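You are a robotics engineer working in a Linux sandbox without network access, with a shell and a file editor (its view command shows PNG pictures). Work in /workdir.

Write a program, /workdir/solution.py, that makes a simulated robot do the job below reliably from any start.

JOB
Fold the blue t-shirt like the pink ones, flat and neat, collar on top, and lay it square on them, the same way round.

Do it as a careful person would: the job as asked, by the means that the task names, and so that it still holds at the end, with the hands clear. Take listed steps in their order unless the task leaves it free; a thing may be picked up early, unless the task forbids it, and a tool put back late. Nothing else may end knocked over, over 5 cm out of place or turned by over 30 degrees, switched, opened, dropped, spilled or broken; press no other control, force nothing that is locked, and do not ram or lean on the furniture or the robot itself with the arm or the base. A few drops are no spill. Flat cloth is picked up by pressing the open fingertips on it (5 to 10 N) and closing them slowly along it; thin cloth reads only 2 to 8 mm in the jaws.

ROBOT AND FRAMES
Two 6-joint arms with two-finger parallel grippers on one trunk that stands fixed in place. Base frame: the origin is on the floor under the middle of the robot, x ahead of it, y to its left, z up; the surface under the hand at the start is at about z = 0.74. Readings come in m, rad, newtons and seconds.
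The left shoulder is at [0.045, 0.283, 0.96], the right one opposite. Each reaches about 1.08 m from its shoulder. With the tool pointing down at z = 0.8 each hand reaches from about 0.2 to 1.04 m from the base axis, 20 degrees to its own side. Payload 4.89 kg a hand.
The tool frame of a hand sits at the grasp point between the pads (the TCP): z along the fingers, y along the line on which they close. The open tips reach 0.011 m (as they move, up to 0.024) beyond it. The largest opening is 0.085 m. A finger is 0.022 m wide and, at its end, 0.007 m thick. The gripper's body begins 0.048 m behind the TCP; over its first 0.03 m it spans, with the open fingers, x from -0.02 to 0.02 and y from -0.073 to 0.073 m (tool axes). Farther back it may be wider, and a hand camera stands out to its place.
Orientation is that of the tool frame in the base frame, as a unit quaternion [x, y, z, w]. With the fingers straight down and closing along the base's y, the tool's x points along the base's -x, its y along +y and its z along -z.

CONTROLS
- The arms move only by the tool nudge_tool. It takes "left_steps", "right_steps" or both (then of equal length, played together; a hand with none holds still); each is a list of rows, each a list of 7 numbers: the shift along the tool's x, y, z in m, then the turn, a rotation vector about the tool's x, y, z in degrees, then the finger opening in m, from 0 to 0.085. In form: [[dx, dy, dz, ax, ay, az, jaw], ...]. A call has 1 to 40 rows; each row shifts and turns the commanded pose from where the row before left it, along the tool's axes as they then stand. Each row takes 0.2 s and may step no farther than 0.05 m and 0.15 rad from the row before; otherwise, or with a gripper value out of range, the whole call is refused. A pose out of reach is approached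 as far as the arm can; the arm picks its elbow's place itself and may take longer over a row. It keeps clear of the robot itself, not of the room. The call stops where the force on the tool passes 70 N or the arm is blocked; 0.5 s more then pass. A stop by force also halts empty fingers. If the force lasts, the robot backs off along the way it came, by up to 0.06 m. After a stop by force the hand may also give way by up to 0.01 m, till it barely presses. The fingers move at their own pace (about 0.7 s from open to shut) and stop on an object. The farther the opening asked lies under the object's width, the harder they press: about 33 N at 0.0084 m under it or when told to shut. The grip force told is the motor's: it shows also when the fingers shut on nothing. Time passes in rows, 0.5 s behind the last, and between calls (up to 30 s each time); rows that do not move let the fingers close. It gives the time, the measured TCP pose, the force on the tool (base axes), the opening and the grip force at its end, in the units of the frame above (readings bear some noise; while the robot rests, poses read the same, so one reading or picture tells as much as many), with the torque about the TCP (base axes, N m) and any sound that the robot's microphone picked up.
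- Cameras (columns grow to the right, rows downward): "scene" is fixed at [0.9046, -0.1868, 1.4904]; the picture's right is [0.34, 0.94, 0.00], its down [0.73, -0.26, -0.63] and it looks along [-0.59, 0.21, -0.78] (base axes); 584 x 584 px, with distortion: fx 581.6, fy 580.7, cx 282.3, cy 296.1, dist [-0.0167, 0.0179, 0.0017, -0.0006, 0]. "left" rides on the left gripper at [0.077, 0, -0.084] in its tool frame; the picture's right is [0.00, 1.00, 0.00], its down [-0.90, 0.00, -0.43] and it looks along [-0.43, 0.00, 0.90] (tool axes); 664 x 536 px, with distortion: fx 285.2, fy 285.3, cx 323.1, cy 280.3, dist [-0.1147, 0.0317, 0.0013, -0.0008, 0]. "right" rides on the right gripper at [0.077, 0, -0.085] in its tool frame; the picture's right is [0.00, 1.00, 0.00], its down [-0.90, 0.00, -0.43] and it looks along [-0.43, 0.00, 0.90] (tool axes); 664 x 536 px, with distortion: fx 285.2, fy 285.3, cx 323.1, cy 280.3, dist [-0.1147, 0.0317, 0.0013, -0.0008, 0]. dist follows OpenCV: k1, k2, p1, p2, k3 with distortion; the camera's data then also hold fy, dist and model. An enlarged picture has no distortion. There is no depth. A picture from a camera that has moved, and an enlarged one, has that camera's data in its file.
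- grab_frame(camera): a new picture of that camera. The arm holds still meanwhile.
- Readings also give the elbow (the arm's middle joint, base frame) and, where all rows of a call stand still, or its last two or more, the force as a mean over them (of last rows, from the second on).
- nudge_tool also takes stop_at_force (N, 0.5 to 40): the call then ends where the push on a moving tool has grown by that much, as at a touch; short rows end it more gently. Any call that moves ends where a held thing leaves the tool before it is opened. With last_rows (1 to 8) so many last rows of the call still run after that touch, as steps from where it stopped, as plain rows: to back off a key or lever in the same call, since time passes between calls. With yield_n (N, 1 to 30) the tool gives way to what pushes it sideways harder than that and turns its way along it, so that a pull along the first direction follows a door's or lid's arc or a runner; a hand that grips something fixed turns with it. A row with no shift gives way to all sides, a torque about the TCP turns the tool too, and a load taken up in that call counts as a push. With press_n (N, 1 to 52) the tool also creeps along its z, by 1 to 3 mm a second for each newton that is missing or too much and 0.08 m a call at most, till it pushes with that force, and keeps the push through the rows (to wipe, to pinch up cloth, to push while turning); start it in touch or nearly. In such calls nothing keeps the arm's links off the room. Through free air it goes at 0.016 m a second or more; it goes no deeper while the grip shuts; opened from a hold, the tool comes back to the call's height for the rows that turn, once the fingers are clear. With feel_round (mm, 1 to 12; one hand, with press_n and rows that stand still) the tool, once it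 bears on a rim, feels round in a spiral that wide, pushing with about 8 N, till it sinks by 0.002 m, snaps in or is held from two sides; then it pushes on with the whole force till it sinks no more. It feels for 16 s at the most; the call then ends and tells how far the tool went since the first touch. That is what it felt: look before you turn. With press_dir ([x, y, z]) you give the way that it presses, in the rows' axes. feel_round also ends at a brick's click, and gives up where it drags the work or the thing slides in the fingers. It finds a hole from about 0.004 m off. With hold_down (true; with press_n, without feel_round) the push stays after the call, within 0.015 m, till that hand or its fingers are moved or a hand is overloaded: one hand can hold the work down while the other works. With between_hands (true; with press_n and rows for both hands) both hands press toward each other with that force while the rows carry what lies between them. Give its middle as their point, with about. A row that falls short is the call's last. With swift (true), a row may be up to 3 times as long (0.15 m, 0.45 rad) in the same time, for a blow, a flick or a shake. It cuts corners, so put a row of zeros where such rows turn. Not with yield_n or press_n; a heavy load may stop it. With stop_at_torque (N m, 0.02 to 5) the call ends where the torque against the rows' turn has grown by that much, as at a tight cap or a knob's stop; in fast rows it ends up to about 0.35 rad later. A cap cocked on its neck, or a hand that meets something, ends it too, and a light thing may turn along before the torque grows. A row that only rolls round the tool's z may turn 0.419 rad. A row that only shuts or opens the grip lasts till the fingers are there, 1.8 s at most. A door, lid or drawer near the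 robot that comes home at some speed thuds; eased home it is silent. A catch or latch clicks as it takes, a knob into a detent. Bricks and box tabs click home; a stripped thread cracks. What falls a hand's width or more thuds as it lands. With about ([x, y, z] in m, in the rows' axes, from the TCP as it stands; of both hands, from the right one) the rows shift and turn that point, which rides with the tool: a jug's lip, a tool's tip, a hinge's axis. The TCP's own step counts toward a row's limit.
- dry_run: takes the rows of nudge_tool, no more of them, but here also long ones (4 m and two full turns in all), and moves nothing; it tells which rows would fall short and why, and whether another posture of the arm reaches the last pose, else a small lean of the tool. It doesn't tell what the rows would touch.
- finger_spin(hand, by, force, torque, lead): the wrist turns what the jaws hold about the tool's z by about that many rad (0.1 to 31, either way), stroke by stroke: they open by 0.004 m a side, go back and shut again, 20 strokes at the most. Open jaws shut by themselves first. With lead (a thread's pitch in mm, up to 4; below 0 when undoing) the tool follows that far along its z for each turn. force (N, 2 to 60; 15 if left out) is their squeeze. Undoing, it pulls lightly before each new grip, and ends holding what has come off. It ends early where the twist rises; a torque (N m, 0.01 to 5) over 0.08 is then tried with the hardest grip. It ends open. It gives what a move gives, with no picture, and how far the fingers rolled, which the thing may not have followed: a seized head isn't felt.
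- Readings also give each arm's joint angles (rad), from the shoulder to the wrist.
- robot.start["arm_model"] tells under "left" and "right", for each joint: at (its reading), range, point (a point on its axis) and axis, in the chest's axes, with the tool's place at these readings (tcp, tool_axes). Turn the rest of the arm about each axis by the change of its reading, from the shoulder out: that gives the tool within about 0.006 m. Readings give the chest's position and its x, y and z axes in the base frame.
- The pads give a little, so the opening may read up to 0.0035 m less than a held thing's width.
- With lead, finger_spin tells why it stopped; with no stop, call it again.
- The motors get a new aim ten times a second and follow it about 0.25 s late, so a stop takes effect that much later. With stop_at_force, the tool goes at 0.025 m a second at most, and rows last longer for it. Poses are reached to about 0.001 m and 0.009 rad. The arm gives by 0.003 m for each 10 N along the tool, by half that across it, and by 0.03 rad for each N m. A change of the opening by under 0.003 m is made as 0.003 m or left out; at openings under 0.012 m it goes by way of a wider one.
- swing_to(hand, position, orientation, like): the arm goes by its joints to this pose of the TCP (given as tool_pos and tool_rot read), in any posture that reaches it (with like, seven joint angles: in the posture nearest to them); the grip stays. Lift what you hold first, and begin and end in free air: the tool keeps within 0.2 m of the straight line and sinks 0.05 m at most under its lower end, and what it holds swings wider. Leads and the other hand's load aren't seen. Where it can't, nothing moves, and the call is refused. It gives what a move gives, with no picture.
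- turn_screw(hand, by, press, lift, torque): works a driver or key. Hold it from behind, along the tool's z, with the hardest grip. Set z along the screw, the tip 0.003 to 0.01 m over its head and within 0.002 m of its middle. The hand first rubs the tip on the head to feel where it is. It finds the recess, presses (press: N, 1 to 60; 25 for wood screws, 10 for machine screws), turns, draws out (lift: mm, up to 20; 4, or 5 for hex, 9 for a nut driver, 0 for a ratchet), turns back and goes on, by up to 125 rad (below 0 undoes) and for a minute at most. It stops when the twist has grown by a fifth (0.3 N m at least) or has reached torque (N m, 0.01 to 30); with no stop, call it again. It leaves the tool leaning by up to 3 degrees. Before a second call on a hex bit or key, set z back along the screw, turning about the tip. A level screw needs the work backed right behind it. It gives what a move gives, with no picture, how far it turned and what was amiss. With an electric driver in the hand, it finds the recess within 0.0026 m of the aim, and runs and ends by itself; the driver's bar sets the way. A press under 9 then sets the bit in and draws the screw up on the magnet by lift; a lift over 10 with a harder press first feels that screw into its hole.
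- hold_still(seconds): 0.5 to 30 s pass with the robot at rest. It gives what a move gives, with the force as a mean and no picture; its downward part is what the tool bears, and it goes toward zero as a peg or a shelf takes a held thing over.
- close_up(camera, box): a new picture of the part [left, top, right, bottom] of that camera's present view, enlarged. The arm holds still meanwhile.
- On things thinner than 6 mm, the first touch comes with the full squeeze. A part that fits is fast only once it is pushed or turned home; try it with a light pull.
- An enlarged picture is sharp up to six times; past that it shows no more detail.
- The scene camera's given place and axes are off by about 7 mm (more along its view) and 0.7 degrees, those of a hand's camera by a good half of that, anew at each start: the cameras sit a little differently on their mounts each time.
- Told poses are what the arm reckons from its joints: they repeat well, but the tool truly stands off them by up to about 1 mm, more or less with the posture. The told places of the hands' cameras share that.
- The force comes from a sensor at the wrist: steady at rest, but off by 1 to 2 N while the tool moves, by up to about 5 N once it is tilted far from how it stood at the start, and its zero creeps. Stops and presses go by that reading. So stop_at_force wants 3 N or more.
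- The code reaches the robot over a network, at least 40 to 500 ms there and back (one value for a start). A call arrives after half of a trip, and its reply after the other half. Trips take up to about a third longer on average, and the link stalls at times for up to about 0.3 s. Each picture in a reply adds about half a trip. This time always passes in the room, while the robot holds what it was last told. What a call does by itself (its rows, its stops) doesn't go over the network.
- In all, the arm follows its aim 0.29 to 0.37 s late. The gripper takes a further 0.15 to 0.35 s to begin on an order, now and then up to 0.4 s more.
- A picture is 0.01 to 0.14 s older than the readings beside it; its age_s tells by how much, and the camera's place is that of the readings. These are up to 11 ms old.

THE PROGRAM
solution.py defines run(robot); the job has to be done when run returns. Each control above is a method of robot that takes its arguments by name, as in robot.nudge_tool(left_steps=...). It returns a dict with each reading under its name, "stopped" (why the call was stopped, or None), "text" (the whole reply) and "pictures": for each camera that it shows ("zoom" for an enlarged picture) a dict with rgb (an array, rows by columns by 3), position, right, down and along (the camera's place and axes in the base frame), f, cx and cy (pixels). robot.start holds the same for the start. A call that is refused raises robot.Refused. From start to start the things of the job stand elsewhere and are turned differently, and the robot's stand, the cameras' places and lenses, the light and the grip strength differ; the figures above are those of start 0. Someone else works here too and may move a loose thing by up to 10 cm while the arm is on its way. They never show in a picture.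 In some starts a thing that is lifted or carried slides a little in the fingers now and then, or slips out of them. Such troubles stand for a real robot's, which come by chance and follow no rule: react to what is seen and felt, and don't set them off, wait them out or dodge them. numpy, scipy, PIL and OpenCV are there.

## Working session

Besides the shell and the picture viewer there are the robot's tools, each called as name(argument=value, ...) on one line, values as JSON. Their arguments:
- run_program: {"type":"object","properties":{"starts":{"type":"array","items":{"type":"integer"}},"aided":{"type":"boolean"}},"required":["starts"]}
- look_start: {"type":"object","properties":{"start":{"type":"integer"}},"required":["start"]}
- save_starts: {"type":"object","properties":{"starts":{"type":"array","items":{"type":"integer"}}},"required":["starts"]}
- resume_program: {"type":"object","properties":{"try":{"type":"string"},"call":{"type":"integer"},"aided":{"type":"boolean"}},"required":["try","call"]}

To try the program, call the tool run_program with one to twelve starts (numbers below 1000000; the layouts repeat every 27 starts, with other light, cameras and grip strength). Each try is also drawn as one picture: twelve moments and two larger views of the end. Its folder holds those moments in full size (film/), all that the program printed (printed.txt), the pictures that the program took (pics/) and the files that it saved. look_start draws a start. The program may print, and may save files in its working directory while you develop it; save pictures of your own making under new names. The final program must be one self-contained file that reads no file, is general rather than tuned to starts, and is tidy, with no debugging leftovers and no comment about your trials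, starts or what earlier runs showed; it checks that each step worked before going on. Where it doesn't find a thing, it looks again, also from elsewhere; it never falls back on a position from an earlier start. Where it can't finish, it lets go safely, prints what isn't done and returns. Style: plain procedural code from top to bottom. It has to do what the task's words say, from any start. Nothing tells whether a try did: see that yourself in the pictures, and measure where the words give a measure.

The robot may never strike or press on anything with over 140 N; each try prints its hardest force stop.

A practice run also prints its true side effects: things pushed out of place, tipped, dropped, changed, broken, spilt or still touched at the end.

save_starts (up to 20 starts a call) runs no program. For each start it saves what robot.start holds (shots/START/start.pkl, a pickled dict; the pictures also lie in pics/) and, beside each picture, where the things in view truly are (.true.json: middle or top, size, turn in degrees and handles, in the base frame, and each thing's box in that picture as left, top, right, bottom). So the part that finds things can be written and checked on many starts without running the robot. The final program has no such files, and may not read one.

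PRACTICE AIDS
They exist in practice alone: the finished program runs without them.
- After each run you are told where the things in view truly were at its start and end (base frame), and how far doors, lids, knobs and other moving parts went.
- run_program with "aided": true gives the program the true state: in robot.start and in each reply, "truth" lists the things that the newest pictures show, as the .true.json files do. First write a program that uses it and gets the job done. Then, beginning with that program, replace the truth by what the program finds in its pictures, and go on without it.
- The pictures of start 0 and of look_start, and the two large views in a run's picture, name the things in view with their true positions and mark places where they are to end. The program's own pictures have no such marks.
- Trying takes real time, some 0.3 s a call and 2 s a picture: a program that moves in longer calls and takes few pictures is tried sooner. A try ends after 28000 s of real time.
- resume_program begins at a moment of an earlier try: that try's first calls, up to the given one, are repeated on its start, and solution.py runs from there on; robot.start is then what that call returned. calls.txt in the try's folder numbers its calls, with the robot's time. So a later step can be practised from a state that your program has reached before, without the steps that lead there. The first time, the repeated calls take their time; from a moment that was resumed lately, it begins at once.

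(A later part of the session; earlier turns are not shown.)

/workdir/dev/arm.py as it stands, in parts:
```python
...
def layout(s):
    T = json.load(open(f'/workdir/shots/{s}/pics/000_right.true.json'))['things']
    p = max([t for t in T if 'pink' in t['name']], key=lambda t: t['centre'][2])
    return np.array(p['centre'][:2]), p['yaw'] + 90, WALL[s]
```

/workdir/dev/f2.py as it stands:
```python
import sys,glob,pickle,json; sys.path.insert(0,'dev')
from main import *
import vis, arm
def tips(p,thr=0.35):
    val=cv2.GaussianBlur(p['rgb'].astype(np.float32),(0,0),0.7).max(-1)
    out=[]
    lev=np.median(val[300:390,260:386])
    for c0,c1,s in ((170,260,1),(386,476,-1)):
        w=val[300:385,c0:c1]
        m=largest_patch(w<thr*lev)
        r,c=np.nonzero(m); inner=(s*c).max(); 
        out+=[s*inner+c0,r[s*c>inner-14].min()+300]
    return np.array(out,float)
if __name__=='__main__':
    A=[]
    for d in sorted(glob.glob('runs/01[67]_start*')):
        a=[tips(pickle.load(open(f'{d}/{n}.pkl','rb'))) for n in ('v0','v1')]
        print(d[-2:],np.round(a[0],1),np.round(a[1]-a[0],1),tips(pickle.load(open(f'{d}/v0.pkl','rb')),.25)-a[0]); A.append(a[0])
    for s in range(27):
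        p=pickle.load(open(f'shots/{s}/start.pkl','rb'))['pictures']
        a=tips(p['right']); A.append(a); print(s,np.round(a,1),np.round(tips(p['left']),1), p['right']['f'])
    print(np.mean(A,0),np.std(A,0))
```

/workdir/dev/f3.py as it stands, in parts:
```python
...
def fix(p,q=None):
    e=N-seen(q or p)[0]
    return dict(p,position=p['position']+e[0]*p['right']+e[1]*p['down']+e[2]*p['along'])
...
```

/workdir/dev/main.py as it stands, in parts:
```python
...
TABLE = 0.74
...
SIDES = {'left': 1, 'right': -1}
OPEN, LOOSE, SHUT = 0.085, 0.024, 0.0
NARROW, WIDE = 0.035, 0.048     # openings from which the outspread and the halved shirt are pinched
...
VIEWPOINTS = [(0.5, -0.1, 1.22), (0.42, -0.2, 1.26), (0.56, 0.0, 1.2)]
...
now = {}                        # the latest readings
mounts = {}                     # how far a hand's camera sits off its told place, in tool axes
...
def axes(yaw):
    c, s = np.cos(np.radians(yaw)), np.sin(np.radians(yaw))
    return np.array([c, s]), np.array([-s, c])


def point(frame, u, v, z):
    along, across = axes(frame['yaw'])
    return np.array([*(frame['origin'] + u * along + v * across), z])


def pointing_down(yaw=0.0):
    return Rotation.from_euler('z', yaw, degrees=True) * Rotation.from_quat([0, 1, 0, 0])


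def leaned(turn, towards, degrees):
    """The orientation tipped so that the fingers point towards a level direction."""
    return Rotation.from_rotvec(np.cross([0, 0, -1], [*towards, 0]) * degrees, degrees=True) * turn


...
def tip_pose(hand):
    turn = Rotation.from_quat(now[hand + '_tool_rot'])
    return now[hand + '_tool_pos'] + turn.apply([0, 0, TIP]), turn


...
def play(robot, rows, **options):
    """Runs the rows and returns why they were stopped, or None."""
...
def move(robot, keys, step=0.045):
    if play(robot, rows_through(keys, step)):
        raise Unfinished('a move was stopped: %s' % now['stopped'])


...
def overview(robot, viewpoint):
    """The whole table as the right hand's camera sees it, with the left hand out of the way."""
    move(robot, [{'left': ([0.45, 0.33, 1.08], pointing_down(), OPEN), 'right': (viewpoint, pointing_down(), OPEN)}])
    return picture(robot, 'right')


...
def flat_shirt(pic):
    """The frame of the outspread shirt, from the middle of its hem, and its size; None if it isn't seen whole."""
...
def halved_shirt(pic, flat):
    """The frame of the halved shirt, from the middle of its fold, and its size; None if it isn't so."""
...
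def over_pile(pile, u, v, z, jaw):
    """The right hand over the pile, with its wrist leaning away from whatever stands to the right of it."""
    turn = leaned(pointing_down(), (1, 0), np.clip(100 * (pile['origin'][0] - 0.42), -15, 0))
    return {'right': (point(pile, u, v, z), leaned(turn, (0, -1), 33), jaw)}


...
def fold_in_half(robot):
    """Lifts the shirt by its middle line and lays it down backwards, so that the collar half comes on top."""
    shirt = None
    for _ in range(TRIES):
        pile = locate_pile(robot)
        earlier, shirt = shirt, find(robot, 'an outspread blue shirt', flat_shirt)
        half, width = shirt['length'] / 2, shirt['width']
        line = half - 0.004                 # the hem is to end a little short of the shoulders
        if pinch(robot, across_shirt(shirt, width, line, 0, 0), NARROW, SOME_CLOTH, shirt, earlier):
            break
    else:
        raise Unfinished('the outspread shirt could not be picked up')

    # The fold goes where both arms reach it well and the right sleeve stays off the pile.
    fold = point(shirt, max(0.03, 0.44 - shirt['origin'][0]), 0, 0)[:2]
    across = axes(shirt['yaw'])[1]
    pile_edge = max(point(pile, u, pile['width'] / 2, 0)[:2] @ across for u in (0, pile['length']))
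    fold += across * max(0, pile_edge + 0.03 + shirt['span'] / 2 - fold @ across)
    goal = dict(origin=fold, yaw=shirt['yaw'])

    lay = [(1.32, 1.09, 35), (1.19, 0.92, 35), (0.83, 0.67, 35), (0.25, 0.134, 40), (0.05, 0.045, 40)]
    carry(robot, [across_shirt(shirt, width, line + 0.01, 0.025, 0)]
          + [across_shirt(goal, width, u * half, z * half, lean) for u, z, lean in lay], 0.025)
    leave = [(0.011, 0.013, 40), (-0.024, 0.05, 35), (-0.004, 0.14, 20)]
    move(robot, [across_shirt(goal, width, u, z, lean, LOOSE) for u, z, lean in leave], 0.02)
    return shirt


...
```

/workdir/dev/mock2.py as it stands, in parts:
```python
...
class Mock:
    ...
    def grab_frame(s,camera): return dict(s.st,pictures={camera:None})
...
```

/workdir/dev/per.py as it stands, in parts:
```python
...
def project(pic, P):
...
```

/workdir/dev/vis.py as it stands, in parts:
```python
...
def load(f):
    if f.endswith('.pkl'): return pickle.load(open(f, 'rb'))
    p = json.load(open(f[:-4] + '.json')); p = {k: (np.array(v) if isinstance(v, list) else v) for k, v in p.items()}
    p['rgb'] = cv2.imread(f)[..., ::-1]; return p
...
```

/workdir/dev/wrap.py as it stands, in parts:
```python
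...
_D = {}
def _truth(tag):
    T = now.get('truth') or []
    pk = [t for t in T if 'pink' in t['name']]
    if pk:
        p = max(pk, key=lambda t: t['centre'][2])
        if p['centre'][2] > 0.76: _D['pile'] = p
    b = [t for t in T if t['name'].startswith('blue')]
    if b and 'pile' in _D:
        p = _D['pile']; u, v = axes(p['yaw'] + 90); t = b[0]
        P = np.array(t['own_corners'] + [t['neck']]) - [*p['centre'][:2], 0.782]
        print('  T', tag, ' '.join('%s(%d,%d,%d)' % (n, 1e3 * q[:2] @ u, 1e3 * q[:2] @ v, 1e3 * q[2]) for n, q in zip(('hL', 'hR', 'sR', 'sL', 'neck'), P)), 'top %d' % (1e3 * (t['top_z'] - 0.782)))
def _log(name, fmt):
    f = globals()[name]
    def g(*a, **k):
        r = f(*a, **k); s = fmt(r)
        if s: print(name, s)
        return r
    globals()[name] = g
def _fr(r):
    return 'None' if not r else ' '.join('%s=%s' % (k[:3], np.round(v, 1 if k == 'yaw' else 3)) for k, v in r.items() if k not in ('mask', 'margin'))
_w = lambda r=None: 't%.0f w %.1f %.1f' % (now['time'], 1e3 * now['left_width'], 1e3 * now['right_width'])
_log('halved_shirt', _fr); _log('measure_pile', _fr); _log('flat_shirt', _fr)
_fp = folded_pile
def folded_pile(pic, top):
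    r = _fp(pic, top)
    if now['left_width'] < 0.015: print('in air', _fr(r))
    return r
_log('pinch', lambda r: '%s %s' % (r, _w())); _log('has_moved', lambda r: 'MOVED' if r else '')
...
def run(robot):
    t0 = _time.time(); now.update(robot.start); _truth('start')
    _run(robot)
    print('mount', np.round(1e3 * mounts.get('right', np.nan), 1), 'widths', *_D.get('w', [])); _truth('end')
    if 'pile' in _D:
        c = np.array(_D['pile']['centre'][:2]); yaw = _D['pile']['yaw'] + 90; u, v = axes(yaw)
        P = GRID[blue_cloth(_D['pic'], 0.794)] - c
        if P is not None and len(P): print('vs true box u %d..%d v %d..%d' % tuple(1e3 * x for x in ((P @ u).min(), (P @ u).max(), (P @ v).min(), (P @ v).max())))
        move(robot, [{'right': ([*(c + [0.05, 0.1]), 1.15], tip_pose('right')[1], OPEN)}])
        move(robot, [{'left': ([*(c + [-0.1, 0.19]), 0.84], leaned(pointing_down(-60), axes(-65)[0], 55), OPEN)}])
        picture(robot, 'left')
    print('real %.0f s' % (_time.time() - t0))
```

View /workdir/runs/028_start10804/film.png

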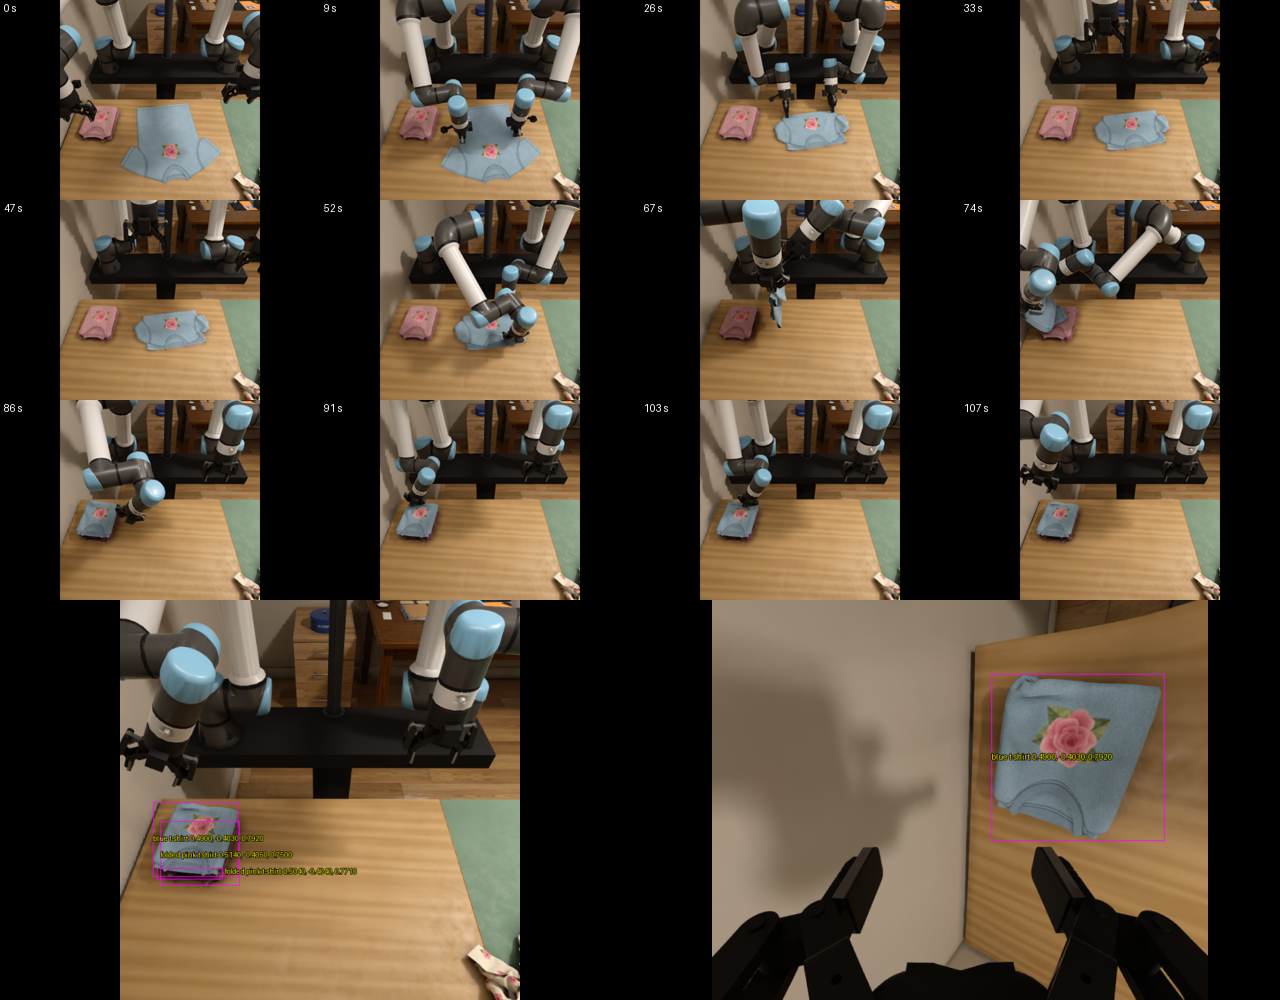

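```bash
cd /workdir && cat > dev/y0.py <<'EOF'


# ---- experiment helpers
def T(tag):
    b = [t for t in now.get('truth') or [] if t['name'].startswith('blue')]
    if b: print('  T', tag, 'top %d' % (1e3 * (b[0]['top_z'] - 0.782)))
def true_pile(x, y, turn):
    u, v = axes(turn + 90); c = np.array([x, y])
    return dict(origin=c - 0.112 * u + 0.002 * v, yaw=turn + 90, length=0.217, width=0.18, top=0.783, c=c)
PILES = [true_pile(*a) for a in [(0.504, -0.403, -95), (0.525, -0.381, -59), (0.371, -0.53, -78), (0.625, -0.439, -95), (0.542, -0.481, -99), (0.54, -0.411, -85)]]
def near_view(robot, pile, tag):
    move(robot, [over_pile(pile, 0.1, -0.03, 0.95, OPEN)]); now.update(robot.grab_frame(camera='right')); T(tag)
def side_view(robot, pile):
    c = pile['c']
    move(robot, [{'right': ([*(c + [0.08, 0.05]), 1.15], tip_pose('right')[1], OPEN)}])
    move(robot, [{'left': ([*(c + [-0.2, 0.04]), 0.83], leaned(pointing_down(-40), axes(-40)[0], 50), OPEN)}])
    now.update(robot.grab_frame(camera='left'))
    move(robot, [{'left': ([*(c + [-0.1, 0.3]), 0.95], tip_pose('left')[1], OPEN)}, {'left': ([0.45, 0.2, 1.03], pointing_down(), OPEN)}])
def pat(robot, pile, u, v, force=14):
    above, touching = (over_pile(pile, u, v, pile['top'] + height, SHUT) for height in (0.065, 0.012))
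    move(robot, [above]); move(robot, [touching], 0.015); f0 = now['right_force']
    play(robot, {'right': [[0, 0, 0, 0, 0, 0, SHUT]] * 4}, press_n=force, press_dir=tip_pose('right')[1].inv().apply([0, 0, -1]).tolist())
    print('pat', u, v, f0, now['right_force'], round(tip_pose('right')[0][2] - 0.782, 4))
    move(robot, [above], 0.03)
EOF
cat > dev/y1.py <<'EOF'
def run(robot):
    now.update(robot.start); pile = PILES[0]
    near_view(robot, pile, 'laid'); side_view(robot, pile)
    for v in (-0.079, 0.071, 0):
        pat(robot, pile, 0.019, v); near_view(robot, pile, 'pat')
    side_view(robot, pile)
EOF
cat dev/main.py dev/y0.py dev/y1.py > solution.py
```

```text
(no output)
```

resume_program(try="028_start10804", call=39, aided=true)

```text
start 10804: the program ran to its end; ended at 136 s after 28 calls; force stops 0; side effects: none; picture: runs/029_start10804/film.png
truly, at the start (base frame, m): blue t-shirt middle [0.6, -0.007, 0.742], its own corners (two of the hem, then the upper outer ends) [[0.347, 0.125, 0.742], [0.394, -0.204, 0.742], [0.749, -0.24, 0.743], [0.678, 0.259, 0.743]], the middle of its top edge [0.801, 0.022, 0.742], 100% lying open; folded pink t-shirt middle [0.504, -0.403, 0.771], turned -95.0 degrees; folded pink t-shirt middle [0.514, -0.405, 0.75], turned -97.0 degrees; floral cloth middle [0.844, 0.425, 0.766], its own corners [[0.887, 0.381, 0.74], [0.797, 0.287, 0.758], [0.712, 0.505, 0.74], [0.859, 0.607, 0.74]], 29% lying open
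truly, at the end (base frame, m): blue t-shirt middle [0.49, -0.403, 0.792], its own corners (two of the hem, then the upper outer ends) [[0.606, -0.392, 0.783], [0.582, -0.426, 0.783], [0.503, -0.366, 0.783], [0.512, -0.45, 0.791]], the middle of its top edge [0.6, -0.409, 0.79], 29% lying open; folded pink t-shirt middle [0.504, -0.403, 0.771], turned -95.0 degrees; folded pink t-shirt middle [0.514, -0.405, 0.75], turned -97.0 degrees
  T laid top 56
pat 0.019 -0.079 [-1.5, 0.0, 4.8] [-2.3, -0.9, 10.0] 0.0102
  T pat top 35
pat 0.019 0.071 [-1.5, -0.5, 3.3] [-1.6, -0.6, 8.9] 0.0088
  T pat top 35
pat 0.019 0 [-0.8, -1.5, 2.9] [-1.9, -1.1, 5.1] 0.0069
  T pat top 36
```

```bash
cd /workdir && cat > dev/ym.py <<'EOF'
import sys,glob,cv2,numpy as np
ims=[]
for d in sys.argv[1:]:
    fs=[f for f in sorted(glob.glob(d+'/pics/*.png')) if 'scene' not in f and not f.split('/')[-1].startswith('000')]
    for f in fs:
        im=cv2.imread(f)[::-1,::-1]
        im=im[170:500,130:540] if 'right' in f else im[110:440,130:540]
        im=np.ascontiguousarray(im); cv2.putText(im,d.split('/')[-1][:3]+' '+f.split('/')[-1],(4,14),0,.5,(0,0,255)); ims.append(im)
n=3 if len(ims)<=9 else 4
while len(ims)%n: ims.append(ims[0]*0)
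cv2.imwrite('dev/m.png',np.vstack([np.hstack(ims[i:i+n]) for i in range(0,len(ims),n)]))
EOF
ls runs/029_start10804/pics/*.png | xargs -n1 basename | tr '\n' ' '; python3 dev/ym.py runs/029_start10804
```

```text
054_right.png 058_left.png 067_right.png 074_right.png 081_right.png 085_left.png 
```

View /workdir/dev/m.png

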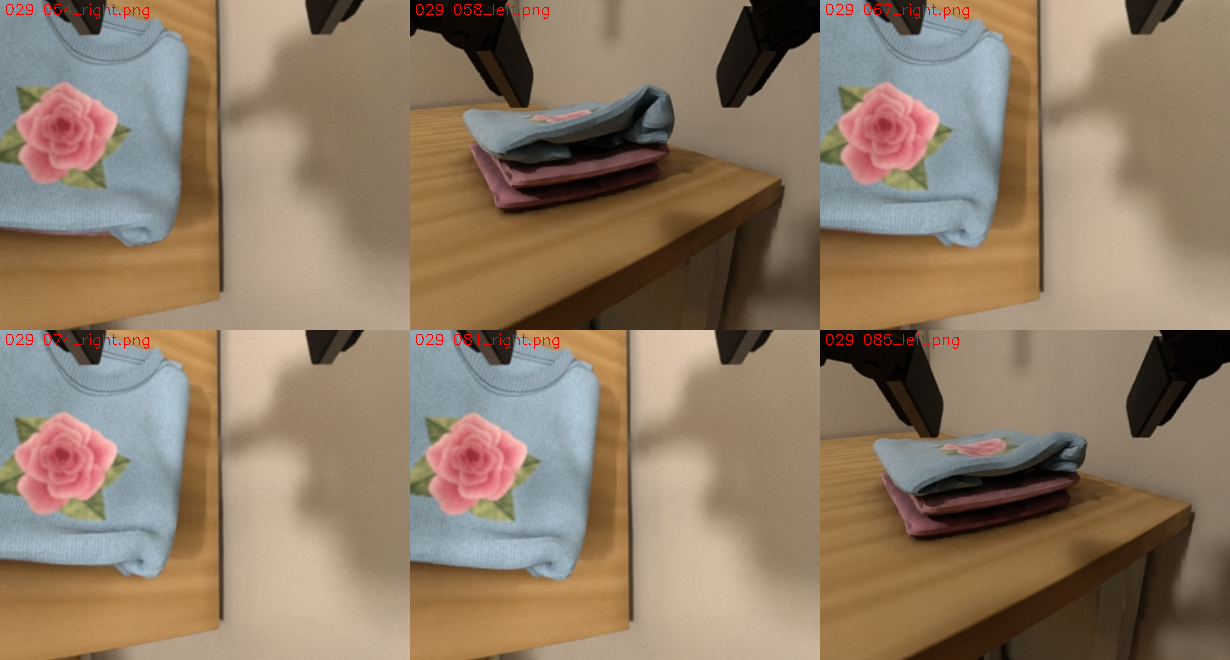

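```bash
cd /workdir && cat > dev/hv.py <<'EOF'
import sys,glob,cv2,numpy as np
sys.path.insert(0,'dev'); import vis, main as M
from f3 import fix
ims=[]
for d in sys.argv[1:]:
    fs=sorted(glob.glob(d+'/pics/*_right.png')); q=vis.load(fs[1]); fl=M.flat_shirt(fix(vis.load(fs[2]),q))
    p=fix(vis.load(fs[6]),q); h=M.halved_shirt(p,fl); u,v=M.axes(h['yaw'])
    res=0.0011; A,B=np.meshgrid(np.arange(230,-25,-1)*res,np.arange(255,-255,-1)*res,indexing='ij')
    col,row=vis.project(p,np.dstack([h['origin']+A[...,None]*u+B[...,None]*v,A*0+0.748]))
    im=cv2.remap(np.ascontiguousarray(p['rgb'][...,::-1]),col.astype(np.float32),row.astype(np.float32),cv2.INTER_CUBIC)
    im=np.clip(im*(150/np.median(im[100:200,150:350,0])),0,255).astype(np.uint8)
    cv2.putText(im,d.split('/')[-1]+' L%.0f'%(1e3*h['length']),(4,14),0,.5,(0,0,0)); ims.append(im)
while len(ims)%3: ims.append(ims[0]*0)
cv2.imwrite('dev/m.png',np.vstack([np.hstack(ims[i:i+3]) for i in range(0,len(ims),3)]))
EOF
python3 dev/hv.py runs/028_start{10804,5417,8665,7583,1080,21607} runs/027_start{62,58,67,57,68,61}
```

```text
(no output)
```

View /workdir/dev/m.png

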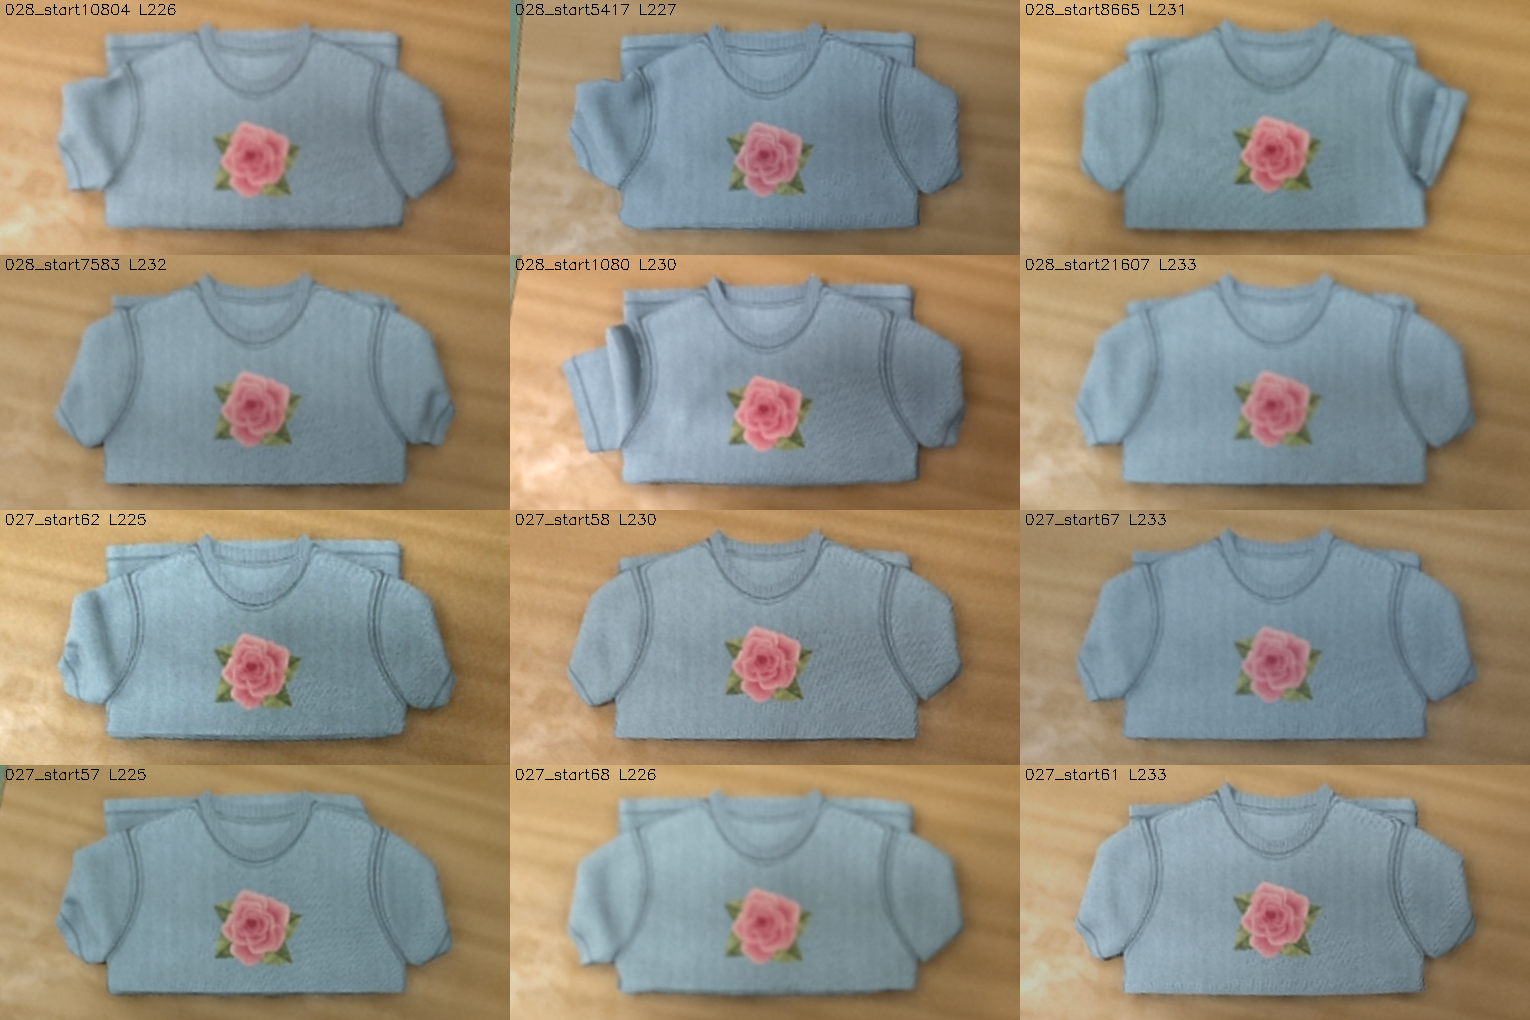

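```bash
cd /workdir && sed -i 's/line = half - 0.004  /line = half - 0.008  /' dev/main.py && grep -n "line = half" dev/main.py && python3 - <<'EOF'
import sys; sys.path.insert(0,'dev')
import arm, numpy as np
C=[[round(float(x),3) for x in arm.layout(s)[0]] for s in range(27)]
open('dev/lay.py','w').write('\n_C = np.array(%s)\n'%C + '''def _layout():
    pk = [t for t in now['truth'] if 'pink' in t['name']]
    c = (_D.get('pile') or max(pk, key=lambda t: t['centre'][2]))['centre'][:2]
    return int(np.linalg.norm(_C - c, axis=1).argmin())
''')
EOF
cat > dev/v1.py <<'EOF'
_pinch = pinch
def pinch(robot, key, opening, least, shirt, earlier):
    if opening == WIDE:
        var = _layout() % 3; print('variant', var)
        def go(k, h, jaw): return {hand: ([*tip[:2], TABLE + h], turn, jaw) for hand, (tip, turn, _) in k.items()}
        def press(k, jaws, f=7): play(robot, {hand: [[0, 0, 0, 0, 0, 0, j] for j in jaws] for hand in k}, press_n=f)
        if var == 1:
            for v in (0.112, 0.092, 0.072):
                k = {hand: (point(shirt, 0.006, side * v, 0), pointing_down(shirt['yaw'] - 90 * side), SHUT) for hand, side in SIDES.items()}
                move(robot, [go(k, 0.1 if v > 0.1 else 0.03, SHUT)], 0.04); move(robot, [go(k, 0.005, SHUT)], 0.02)
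                press(k, [SHUT] * 3, 14); move(robot, [go(k, 0.035, SHUT)])
            move(robot, [go(k, 0.16, SHUT)])
        if var == 2:
            d = np.array([*axes(shirt['yaw'])[1], 0]) * 0.186
            k = {hand: (tip - d, turn, j) for hand, (tip, turn, j) in key.items()}
            move(robot, [go(k, 0.16, NARROW), go(k, 0.02, NARROW)], 0.04); move(robot, [go(k, 0.005, NARROW)], 0.01)
            press(k, [NARROW] * 3); press(k, [NARROW / 2, SHUT]); print('pre', _w()); press(k, [NARROW / 2, NARROW, NARROW])
            move(robot, [go(k, 0.1, NARROW)], 0.03)
        if var: overview(robot, VIEWPOINTS[0]); earlier = shirt
    return _pinch(robot, key, opening, least, shirt, earlier)
EOF
python3 - <<'EOF'
w=open('/workdir/dev/wrap.py').read()
w=w.replace("_log('halved_shirt', _fr); _log('measure_pile', _fr); _log('flat_shirt', _fr)","_log('halved_shirt', lambda r: r and 'L%.0f' % (1e3 * r['length']))")
w=w.replace("    if now['left_width'] < 0.015: print('in air', _fr(r))\n","")
w=w.replace("if b and 'pile' in _D:","if b and 'pile' in _D and tag != 'start':")
w=w.replace("print('mount', np.round(1e3 * mounts.get('right', np.nan), 1), 'widths', *_D.get('w', [])); ","print('w', *_D.get('w', [])[-1:]); ")
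w=w.replace("        print('  T', tag, ' '.join(","        print('  T', tag, '' if tag == 'laid' else ' '.join(")
w=w.replace("    print('real %.0f s' % (_time.time() - t0))","")
w=w.replace("[-0.1, 0.19]), 0.84], leaned(pointing_down(-60), axes(-65)[0], 55)","[-0.2, 0.04]), 0.83], leaned(pointing_down(-40), axes(-40)[0], 50)")
open('/workdir/dev/wrap2.py','w').write(w)
EOF
cat dev/main.py dev/wrap2.py dev/lay.py dev/v1.py > solution.py; python3 -c "import solution"; python3 -c "
for s in (10804,62,58,67,5417,8665,7583,60,72,64,21607,59): print(s,s%27,s%27%3,end='; ')"
```

```text
417:        line = half - 0.008                 # the hem is to end a little short of the shoulders
10804 4 1; 62 8 2; 58 4 1; 67 13 1; 5417 17 2; 8665 25 1; 7583 23 2; 60 6 0; 72 18 0; 64 10 1; 21607 7 1; 59 5 2; 
```

run_program(starts=[60,72,57,63,10804,67,8665,4336,62,5417,7583,59], aided=true)

```text
start 60: the program ran to its end; ended at 107 s after 57 calls; force stops 0; side effects: none; picture: runs/030_start60/film.png
truly, at the start (base frame, m): blue t-shirt middle [0.667, -0.022, 0.742], its own corners (two of the hem, then the upper outer ends) [[0.408, 0.098, 0.742], [0.471, -0.229, 0.742], [0.826, -0.248, 0.743], [0.732, 0.247, 0.743]], the middle of its top edge [0.866, 0.016, 0.742], 100% lying open; folded pink t-shirt middle [0.536, -0.416, 0.771], turned -96.0 degrees; folded pink t-shirt middle [0.546, -0.419, 0.75], turned -98.0 degrees; floral cloth middle [0.894, 0.425, 0.766], its own corners [[0.937, 0.38, 0.74], [0.847, 0.286, 0.758], [0.762, 0.505, 0.74], [0.909, 0.607, 0.74]], 29% lying open
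truly, at the end (base frame, m): blue t-shirt middle [0.525, -0.416, 0.793], its own corners (two of the hem, then the upper outer ends) [[0.631, -0.403, 0.783], [0.61, -0.434, 0.783], [0.552, -0.373, 0.783], [0.553, -0.469, 0.792]], the middle of its top edge [0.639, -0.424, 0.785], 28% lying open; folded pink t-shirt middle [0.537, -0.416, 0.771], turned -96.0 degrees; folded pink t-shirt middle [0.546, -0.419, 0.75], turned -98.0 degrees
pinch True t14 w 3.6 3.6
halved_shirt L233
variant 0
pinch True t55 w 6.7 6.5
  T laid  top 44
The blue shirt lies folded on the pile.
w 6.0/6.5
  T end hL(92,22,1) hR(74,-10,1) sR(10,44,1) sL(21,-51,10) neck(102,2,3) top 33
vs true box u -113..113 v -95..98

start 72: the program ran to its end; ended at 107 s after 57 calls; force stops 0; side effects: none; picture: runs/030_start72/film.png
truly, at the start (base frame, m): blue t-shirt middle [0.594, -0.029, 0.742], its own corners (two of the hem, then the upper outer ends) [[0.351, 0.12, 0.742], [0.375, -0.212, 0.742], [0.727, -0.273, 0.743], [0.69, 0.23, 0.743]], the middle of its top edge [0.796, -0.015, 0.742], 100% lying open; folded pink t-shirt middle [0.539, -0.44, 0.771], turned -93.0 degrees; folded pink t-shirt middle [0.549, -0.441, 0.75], turned -96.0 degrees; floral cloth middle [0.844, 0.425, 0.766], its own corners [[0.887, 0.381, 0.74], [0.797, 0.287, 0.758], [0.712, 0.505, 0.74], [0.859, 0.607, 0.74]], 29% lying open
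truly, at the end (base frame, m): blue t-shirt middle [0.527, -0.441, 0.792], its own corners (two of the hem, then the upper outer ends) [[0.633, -0.424, 0.783], [0.613, -0.454, 0.783], [0.547, -0.391, 0.783], [0.56, -0.495, 0.791]], the middle of its top edge [0.64, -0.447, 0.785], 28% lying open; folded pink t-shirt middle [0.539, -0.441, 0.771], turned -94.0 degrees; folded pink t-shirt middle [0.549, -0.441, 0.75], turned -96.0 degrees
pinch True t14 w 4.0 4.3
halved_shirt L233
variant 0
pinch True t55 w 6.3 7.6
  T laid  top 46
The blue shirt lies folded on the pile.
w 5.3/6.9
  T end hL(92,23,1) hR(74,-7,1) sR(4,50,1) sL(24,-52,9) neck(101,1,3) top 38
vs true box u -111..113 v -95..96

start 57: the program ran to its end; ended at 116 s after 57 calls; force stops 0; side effects: none; picture: runs/030_start57/film.png
truly, at the start (base frame, m): blue t-shirt middle [0.646, -0.077, 0.742], its own corners (two of the hem, then the upper outer ends) [[0.384, 0.034, 0.742], [0.456, -0.29, 0.742], [0.813, -0.299, 0.743], [0.703, 0.194, 0.743]], the middle of its top edge [0.844, -0.033, 0.742], 100% lying open; folded pink t-shirt middle [0.545, -0.451, 0.771], turned -103.0 degrees; folded pink t-shirt middle [0.555, -0.452, 0.75], turned -105.0 degrees
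truly, at the end (base frame, m): blue t-shirt middle [0.529, -0.448, 0.792], its own corners (two of the hem, then the upper outer ends) [[0.647, -0.449, 0.783], [0.608, -0.477, 0.783], [0.547, -0.41, 0.783], [0.557, -0.498, 0.792]], the middle of its top edge [0.639, -0.472, 0.789], 29% lying open; folded pink t-shirt middle [0.545, -0.451, 0.771], turned -103.0 degrees; folded pink t-shirt middle [0.555, -0.452, 0.75], turned -105.0 degrees
pinch True t20 w 3.6 4.3
halved_shirt L233
variant 0
pinch True t62 w 6.5 7.2
  T laid  top 51
The blue shirt lies folded on the pile.
w 5.2/6.8
  T end hL(98,24,1) hR(67,-11,1) sR(-7,40,1) sL(22,-43,10) neck(96,0,7) top 27
vs true box u -119..111 v -97..102

start 63: the program ran to its end; ended at 110 s after 57 calls; force stops 0; side effects: none; picture: runs/030_start63/film.png
truly, at the start (base frame, m): blue t-shirt middle [0.51, -0.011, 0.742], its own corners (two of the hem, then the upper outer ends) [[0.251, 0.108, 0.742], [0.315, -0.219, 0.742], [0.671, -0.236, 0.743], [0.573, 0.259, 0.743]], the middle of its top edge [0.709, 0.029, 0.742], 100% lying open; folded pink t-shirt middle [0.449, -0.403, 0.771], turned -89.0 degrees; folded pink t-shirt middle [0.459, -0.399, 0.75], turned -91.0 degrees; floral cloth middle [0.744, 0.425, 0.766], its own corners [[0.787, 0.38, 0.74], [0.697, 0.286, 0.758], [0.612, 0.505, 0.74], [0.759, 0.607, 0.74]], 29% lying open
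truly, at the end (base frame, m): blue t-shirt middle [0.437, -0.405, 0.792], its own corners (two of the hem, then the upper outer ends) [[0.544, -0.371, 0.783], [0.521, -0.425, 0.783], [0.454, -0.367, 0.783], [0.467, -0.446, 0.791]], the middle of its top edge [0.552, -0.4, 0.786], 29% lying open; folded pink t-shirt middle [0.449, -0.403, 0.771], turned -89.0 degrees; folded pink t-shirt middle [0.459, -0.399, 0.75], turned -91.0 degrees
pinch True t19 w 4.8 3.6
halved_shirt L231
variant 0
pinch True t59 w 6.7 6.7
  T laid  top 47
The blue shirt lies folded on the pile.
w 5.3/6.7
  T end hL(95,30,1) hR(71,-23,1) sR(5,35,1) sL(17,-43,9) neck(103,1,4) top 31
vs true box u -122..114 v -101..96

start 10804: the program ran to its end; ended at 133 s after 70 calls; force stops 0; side effects: none; picture: runs/030_start10804/film.png
truly, at the start (base frame, m): blue t-shirt middle [0.6, -0.007, 0.742], its own corners (two of the hem, then the upper outer ends) [[0.347, 0.125, 0.742], [0.394, -0.204, 0.742], [0.749, -0.24, 0.743], [0.678, 0.259, 0.743]], the middle of its top edge [0.801, 0.022, 0.742], 100% lying open; folded pink t-shirt middle [0.504, -0.403, 0.771], turned -95.0 degrees; folded pink t-shirt middle [0.514, -0.405, 0.75], turned -97.0 degrees; floral cloth middle [0.844, 0.425, 0.766], its own corners [[0.887, 0.381, 0.74], [0.797, 0.287, 0.758], [0.712, 0.505, 0.74], [0.859, 0.607, 0.74]], 29% lying open
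truly, at the end (base frame, m): blue t-shirt middle [0.492, -0.404, 0.792], its own corners (two of the hem, then the upper outer ends) [[0.599, -0.39, 0.783], [0.578, -0.424, 0.783], [0.513, -0.361, 0.783], [0.515, -0.456, 0.791]], the middle of its top edge [0.606, -0.411, 0.784], 29% lying open; folded pink t-shirt middle [0.504, -0.404, 0.771], turned -95.0 degrees; folded pink t-shirt middle [0.514, -0.405, 0.75], turned -97.0 degrees
pinch True t16 w 4.0 3.6
halved_shirt L232
variant 1
pinch True t80 w 6.8 7.2
  T laid  top 41
The blue shirt lies folded on the pile.
w 5.6/6.8
  T end hL(93,22,1) hR(75,-13,1) sR(5,43,1) sL(15,-50,9) neck(102,1,2) top 31
vs true box u -114..113 v -98..97

start 67: the program ran to its end; ended at 134 s after 70 calls; force stops 0; side effects: none; picture: runs/030_start67/film.png
truly, at the start (base frame, m): blue t-shirt middle [0.604, -0.02, 0.742], its own corners (two of the hem, then the upper outer ends) [[0.354, 0.118, 0.742], [0.394, -0.213, 0.742], [0.748, -0.257, 0.743], [0.688, 0.244, 0.743]], the middle of its top edge [0.806, 0.004, 0.742], 100% lying open; folded pink t-shirt middle [0.502, -0.406, 0.771], turned -98.0 degrees; folded pink t-shirt middle [0.511, -0.41, 0.75], turned -100.0 degrees; floral cloth middle [0.844, 0.425, 0.766], its own corners [[0.887, 0.381, 0.74], [0.797, 0.287, 0.758], [0.712, 0.505, 0.74], [0.859, 0.607, 0.74]], 29% lying open
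truly, at the end (base frame, m): blue t-shirt middle [0.49, -0.407, 0.793], its own corners (two of the hem, then the upper outer ends) [[0.591, -0.4, 0.783], [0.565, -0.438, 0.783], [0.513, -0.365, 0.783], [0.513, -0.453, 0.793]], the middle of its top edge [0.604, -0.418, 0.785], 29% lying open; folded pink t-shirt middle [0.502, -0.406, 0.771], turned -98.0 degrees; folded pink t-shirt middle [0.511, -0.41, 0.75], turned -100.0 degrees
pinch True t19 w 3.5 6.8
halved_shirt L231
variant 1
pinch True t81 w 7.9 6.8
  T laid  top 38
The blue shirt lies folded on the pile.
w 6.8/6.4
  T end hL(87,18,1) hR(66,-22,1) sR(5,42,1) sL(17,-45,11) neck(102,2,3) top 30
vs true box u -116..113 v -102..95

start 8665: the program ran to its end; ended at 140 s after 70 calls; force stops 0; side effects: none; picture: runs/030_start8665/film.png
truly, at the start (base frame, m): blue t-shirt middle [0.503, -0.117, 0.742], its own corners (two of the hem, then the upper outer ends) [[0.251, 0.016, 0.742], [0.297, -0.314, 0.742], [0.652, -0.351, 0.743], [0.582, 0.149, 0.743]], the middle of its top edge [0.704, -0.089, 0.742], 100% lying open; folded pink t-shirt middle [0.371, -0.53, 0.771], turned -78.0 degrees; floral cloth middle [0.744, 0.325, 0.766], its own corners [[0.787, 0.28, 0.74], [0.697, 0.186, 0.758], [0.612, 0.405, 0.74], [0.759, 0.507, 0.74]], 29% lying open; folded pink t-shirt middle [0.382, -0.517, 0.75], turned -81.0 degrees
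truly, at the end (base frame, m): blue t-shirt middle [0.358, -0.531, 0.792], its own corners (two of the hem, then the upper outer ends) [[0.45, -0.489, 0.783], [0.453, -0.538, 0.783], [0.375, -0.487, 0.783], [0.402, -0.571, 0.792]], the middle of its top edge [0.471, -0.507, 0.791], 29% lying open; folded pink t-shirt middle [0.372, -0.53, 0.771], turned -78.0 degrees; folded pink t-shirt middle [0.382, -0.518, 0.75], turned -81.0 degrees
pinch True t20 w 6.8 3.6
halved_shirt L232
variant 1
pinch True t85 w 6.8 5.9
  T laid  top 39
The blue shirt lies folded on the pile.
w 6.5/5.2
  T end hL(84,23,1) hR(77,-24,1) sR(11,41,1) sL(20,-46,10) neck(101,1,9) top 30
vs true box u -122..114 v -97..102

start 4336: the program ran to its end; ended at 144 s after 70 calls; force stops 0; side effects: none; picture: runs/030_start4336/film.png
truly, at the start (base frame, m): blue t-shirt middle [0.599, -0.024, 0.742], its own corners (two of the hem, then the upper outer ends) [[0.358, 0.129, 0.742], [0.378, -0.203, 0.742], [0.728, -0.269, 0.743], [0.699, 0.235, 0.743]], the middle of its top edge [0.802, -0.012, 0.742], 100% lying open; folded pink t-shirt middle [0.506, -0.39, 0.771], turned -62.0 degrees; folded pink t-shirt middle [0.513, -0.385, 0.75], turned -64.0 degrees; floral cloth middle [0.844, 0.425, 0.766], its own corners [[0.887, 0.38, 0.74], [0.797, 0.286, 0.758], [0.712, 0.505, 0.74], [0.859, 0.607, 0.74]], 29% lying open
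truly, at the end (base frame, m): blue t-shirt middle [0.495, -0.394, 0.793], its own corners (two of the hem, then the upper outer ends) [[0.578, -0.326, 0.783], [0.575, -0.366, 0.783], [0.491, -0.344, 0.783], [0.544, -0.424, 0.793]], the middle of its top edge [0.596, -0.342, 0.784], 29% lying open; folded pink t-shirt middle [0.507, -0.389, 0.771], turned -62.0 degrees; folded pink t-shirt middle [0.513, -0.385, 0.75], turned -64.0 degrees
pinch True t17 w 3.2 3.5
halved_shirt L233
variant 1
pinch True t85 w 7.3 6.7
  T laid  top 47
The blue shirt lies folded on the pile.
w 6.0/6.5
  T end hL(92,22,1) hR(70,-11,1) sR(6,47,1) sL(16,-48,11) neck(100,0,2) top 35
vs true box u -119..113 v -96..97

start 62: the program ran to its end; ended at 138 s after 63 calls; force stops 0; side effects: none; picture: runs/030_start62/film.png
truly, at the start (base frame, m): blue t-shirt middle [0.631, -0.012, 0.742], its own corners (two of the hem, then the upper outer ends) [[0.375, 0.114, 0.742], [0.431, -0.215, 0.742], [0.786, -0.241, 0.743], [0.702, 0.256, 0.743]], the middle of its top edge [0.831, 0.022, 0.742], 100% lying open; folded pink t-shirt middle [0.54, -0.411, 0.771], turned -85.0 degrees; folded pink t-shirt middle [0.552, -0.403, 0.75], turned -88.0 degrees; floral cloth middle [0.844, 0.425, 0.766], its own corners [[0.887, 0.381, 0.74], [0.797, 0.287, 0.758], [0.712, 0.505, 0.74], [0.859, 0.607, 0.74]], 29% lying open
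truly, at the end (base frame, m): blue t-shirt middle [0.531, -0.411, 0.794], its own corners (two of the hem, then the upper outer ends) [[0.634, -0.353, 0.783], [0.616, -0.401, 0.783], [0.549, -0.345, 0.782], [0.573, -0.449, 0.791]], the middle of its top edge [0.645, -0.416, 0.788], 27% lying open; folded pink t-shirt middle [0.54, -0.411, 0.771], turned -85.0 degrees; folded pink t-shirt middle [0.552, -0.403, 0.75], turned -88.0 degrees
pinch True t18 w 3.6 3.6
halved_shirt L233
variant 2
pre t60 w 4.7 6.0
pinch True t81 w 6.8 6.8
  T laid  top 51
The blue shirt lies folded on the pile.
w 3.6/6.5
  T end hL(98,49,1) hR(76,3,1) sR(14,64,0) sL(29,-40,9) neck(104,-14,6) top 35
vs true box u -113..120 v -95..92

start 5417: the program ran to its end; ended at 113 s after 63 calls; force stops 0; side effects: none; picture: runs/030_start5417/film.png
truly, at the start (base frame, m): blue t-shirt middle [0.615, -0.019, 0.742], its own corners (two of the hem, then the upper outer ends) [[0.37, 0.126, 0.742], [0.399, -0.205, 0.742], [0.751, -0.261, 0.743], [0.707, 0.242, 0.743]], the middle of its top edge [0.817, -0.001, 0.742], 100% lying open; folded pink t-shirt middle [0.525, -0.381, 0.771], turned -59.0 degrees; folded pink t-shirt middle [0.531, -0.376, 0.75], turned -62.0 degrees; floral cloth middle [0.844, 0.425, 0.766], its own corners [[0.887, 0.381, 0.74], [0.797, 0.287, 0.758], [0.712, 0.505, 0.74], [0.859, 0.607, 0.74]], 29% lying open
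truly, at the end (base frame, m): blue t-shirt middle [0.514, -0.388, 0.792], its own corners (two of the hem, then the upper outer ends) [[0.585, -0.3, 0.783], [0.591, -0.35, 0.783], [0.506, -0.332, 0.783], [0.559, -0.402, 0.792]], the middle of its top edge [0.618, -0.336, 0.784], 29% lying open; folded pink t-shirt middle [0.525, -0.38, 0.771], turned -59.0 degrees; folded pink t-shirt middle [0.531, -0.376, 0.75], turned -62.0 degrees
pinch True t14 w 3.5 3.5
halved_shirt L233
variant 2
pre t48 w 5.3 4.9
pinch True t64 w 6.6 6.3
  T laid  top 36
The blue shirt lies folded on the pile.
w 5.6/5.6
  T end hL(92,37,1) hR(72,-8,1) sR(8,50,1) sL(17,-36,10) neck(102,-10,2) top 30
vs true box u -120..117 v -100..95

start 7583: the program ran to its end; ended at 149 s after 63 calls; force stops 0; side effects: none; picture: runs/030_start7583/film.png
truly, at the start (base frame, m): blue t-shirt middle [0.665, -0.038, 0.742], its own corners (two of the hem, then the upper outer ends) [[0.412, 0.094, 0.742], [0.46, -0.236, 0.742], [0.814, -0.271, 0.743], [0.743, 0.228, 0.743]], the middle of its top edge [0.866, -0.009, 0.742], 100% lying open; folded pink t-shirt middle [0.625, -0.439, 0.771], turned -95.0 degrees; folded pink t-shirt middle [0.635, -0.44, 0.75], turned -97.0 degrees
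truly, at the end (base frame, m): blue t-shirt middle [0.616, -0.438, 0.793], its own corners (two of the hem, then the upper outer ends) [[0.71, -0.411, 0.783], [0.703, -0.447, 0.783], [0.652, -0.373, 0.783], [0.642, -0.477, 0.791]], the middle of its top edge [0.732, -0.462, 0.783], 29% lying open; folded pink t-shirt middle [0.625, -0.439, 0.771], turned -95.0 degrees; folded pink t-shirt middle [0.635, -0.44, 0.75], turned -97.0 degrees
pinch True t20 w 3.2 3.7
halved_shirt L237
variant 2
pre t62 w 5.3 4.8
pinch True t85 w 7.1 7.1
  T laid  top 38
The blue shirt lies folded on the pile.
w 6.0/6.4
  T end hL(82,35,1) hR(78,-1,1) sR(21,68,1) sL(20,-36,9) neck(108,-13,1) top 33
vs true box u -116..117 v -94..96

start 59: the program ran to its end; ended at 128 s after 63 calls; force stops 0; side effects: none; picture: runs/030_start59/film.png
truly, at the start (base frame, m): blue t-shirt middle [0.603, -0.01, 0.742], its own corners (two of the hem, then the upper outer ends) [[0.342, 0.105, 0.742], [0.411, -0.22, 0.742], [0.767, -0.233, 0.743], [0.663, 0.261, 0.743]], the middle of its top edge [0.802, 0.032, 0.742], 100% lying open; folded pink t-shirt middle [0.47, -0.381, 0.771], turned -86.0 degrees; folded pink t-shirt middle [0.482, -0.375, 0.75], turned -89.0 degrees; floral cloth middle [0.844, 0.425, 0.766], its own corners [[0.887, 0.38, 0.74], [0.797, 0.286, 0.758], [0.712, 0.505, 0.74], [0.859, 0.607, 0.74]], 29% lying open
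truly, at the end (base frame, m): blue t-shirt middle [0.455, -0.377, 0.793], its own corners (two of the hem, then the upper outer ends) [[0.564, -0.337, 0.783], [0.545, -0.369, 0.783], [0.471, -0.311, 0.782], [0.481, -0.417, 0.791]], the middle of its top edge [0.569, -0.388, 0.791], 27% lying open; folded pink t-shirt middle [0.47, -0.381, 0.771], turned -86.0 degrees; folded pink t-shirt middle [0.482, -0.375, 0.75], turned -89.0 degrees
pinch True t20 w 5.9 6.5
halved_shirt L231
variant 2
pre t56 w 4.9 5.7
pinch True t73 w 6.7 6.5
  T laid  top 39
The blue shirt lies folded on the pile.
w 6.5/5.1
  T end hL(96,37,1) hR(75,6,1) sR(5,69,0) sL(8,-36,9) neck(98,-13,9) top 28
vs true box u -117..119 v -93..98
```

```bash
cd /workdir && python3 dev/ends.py runs/030_start{60,72,57,63,10804,67,8665,4336,62,5417,7583,59} >/dev/null; python3 -c "
import cv2; im=cv2.imread('dev/m.png'); cv2.imwrite('dev/m.png',cv2.resize(im,None,fx=.8,fy=.8,interpolation=cv2.INTER_AREA))"
```

```text
(no output)
```

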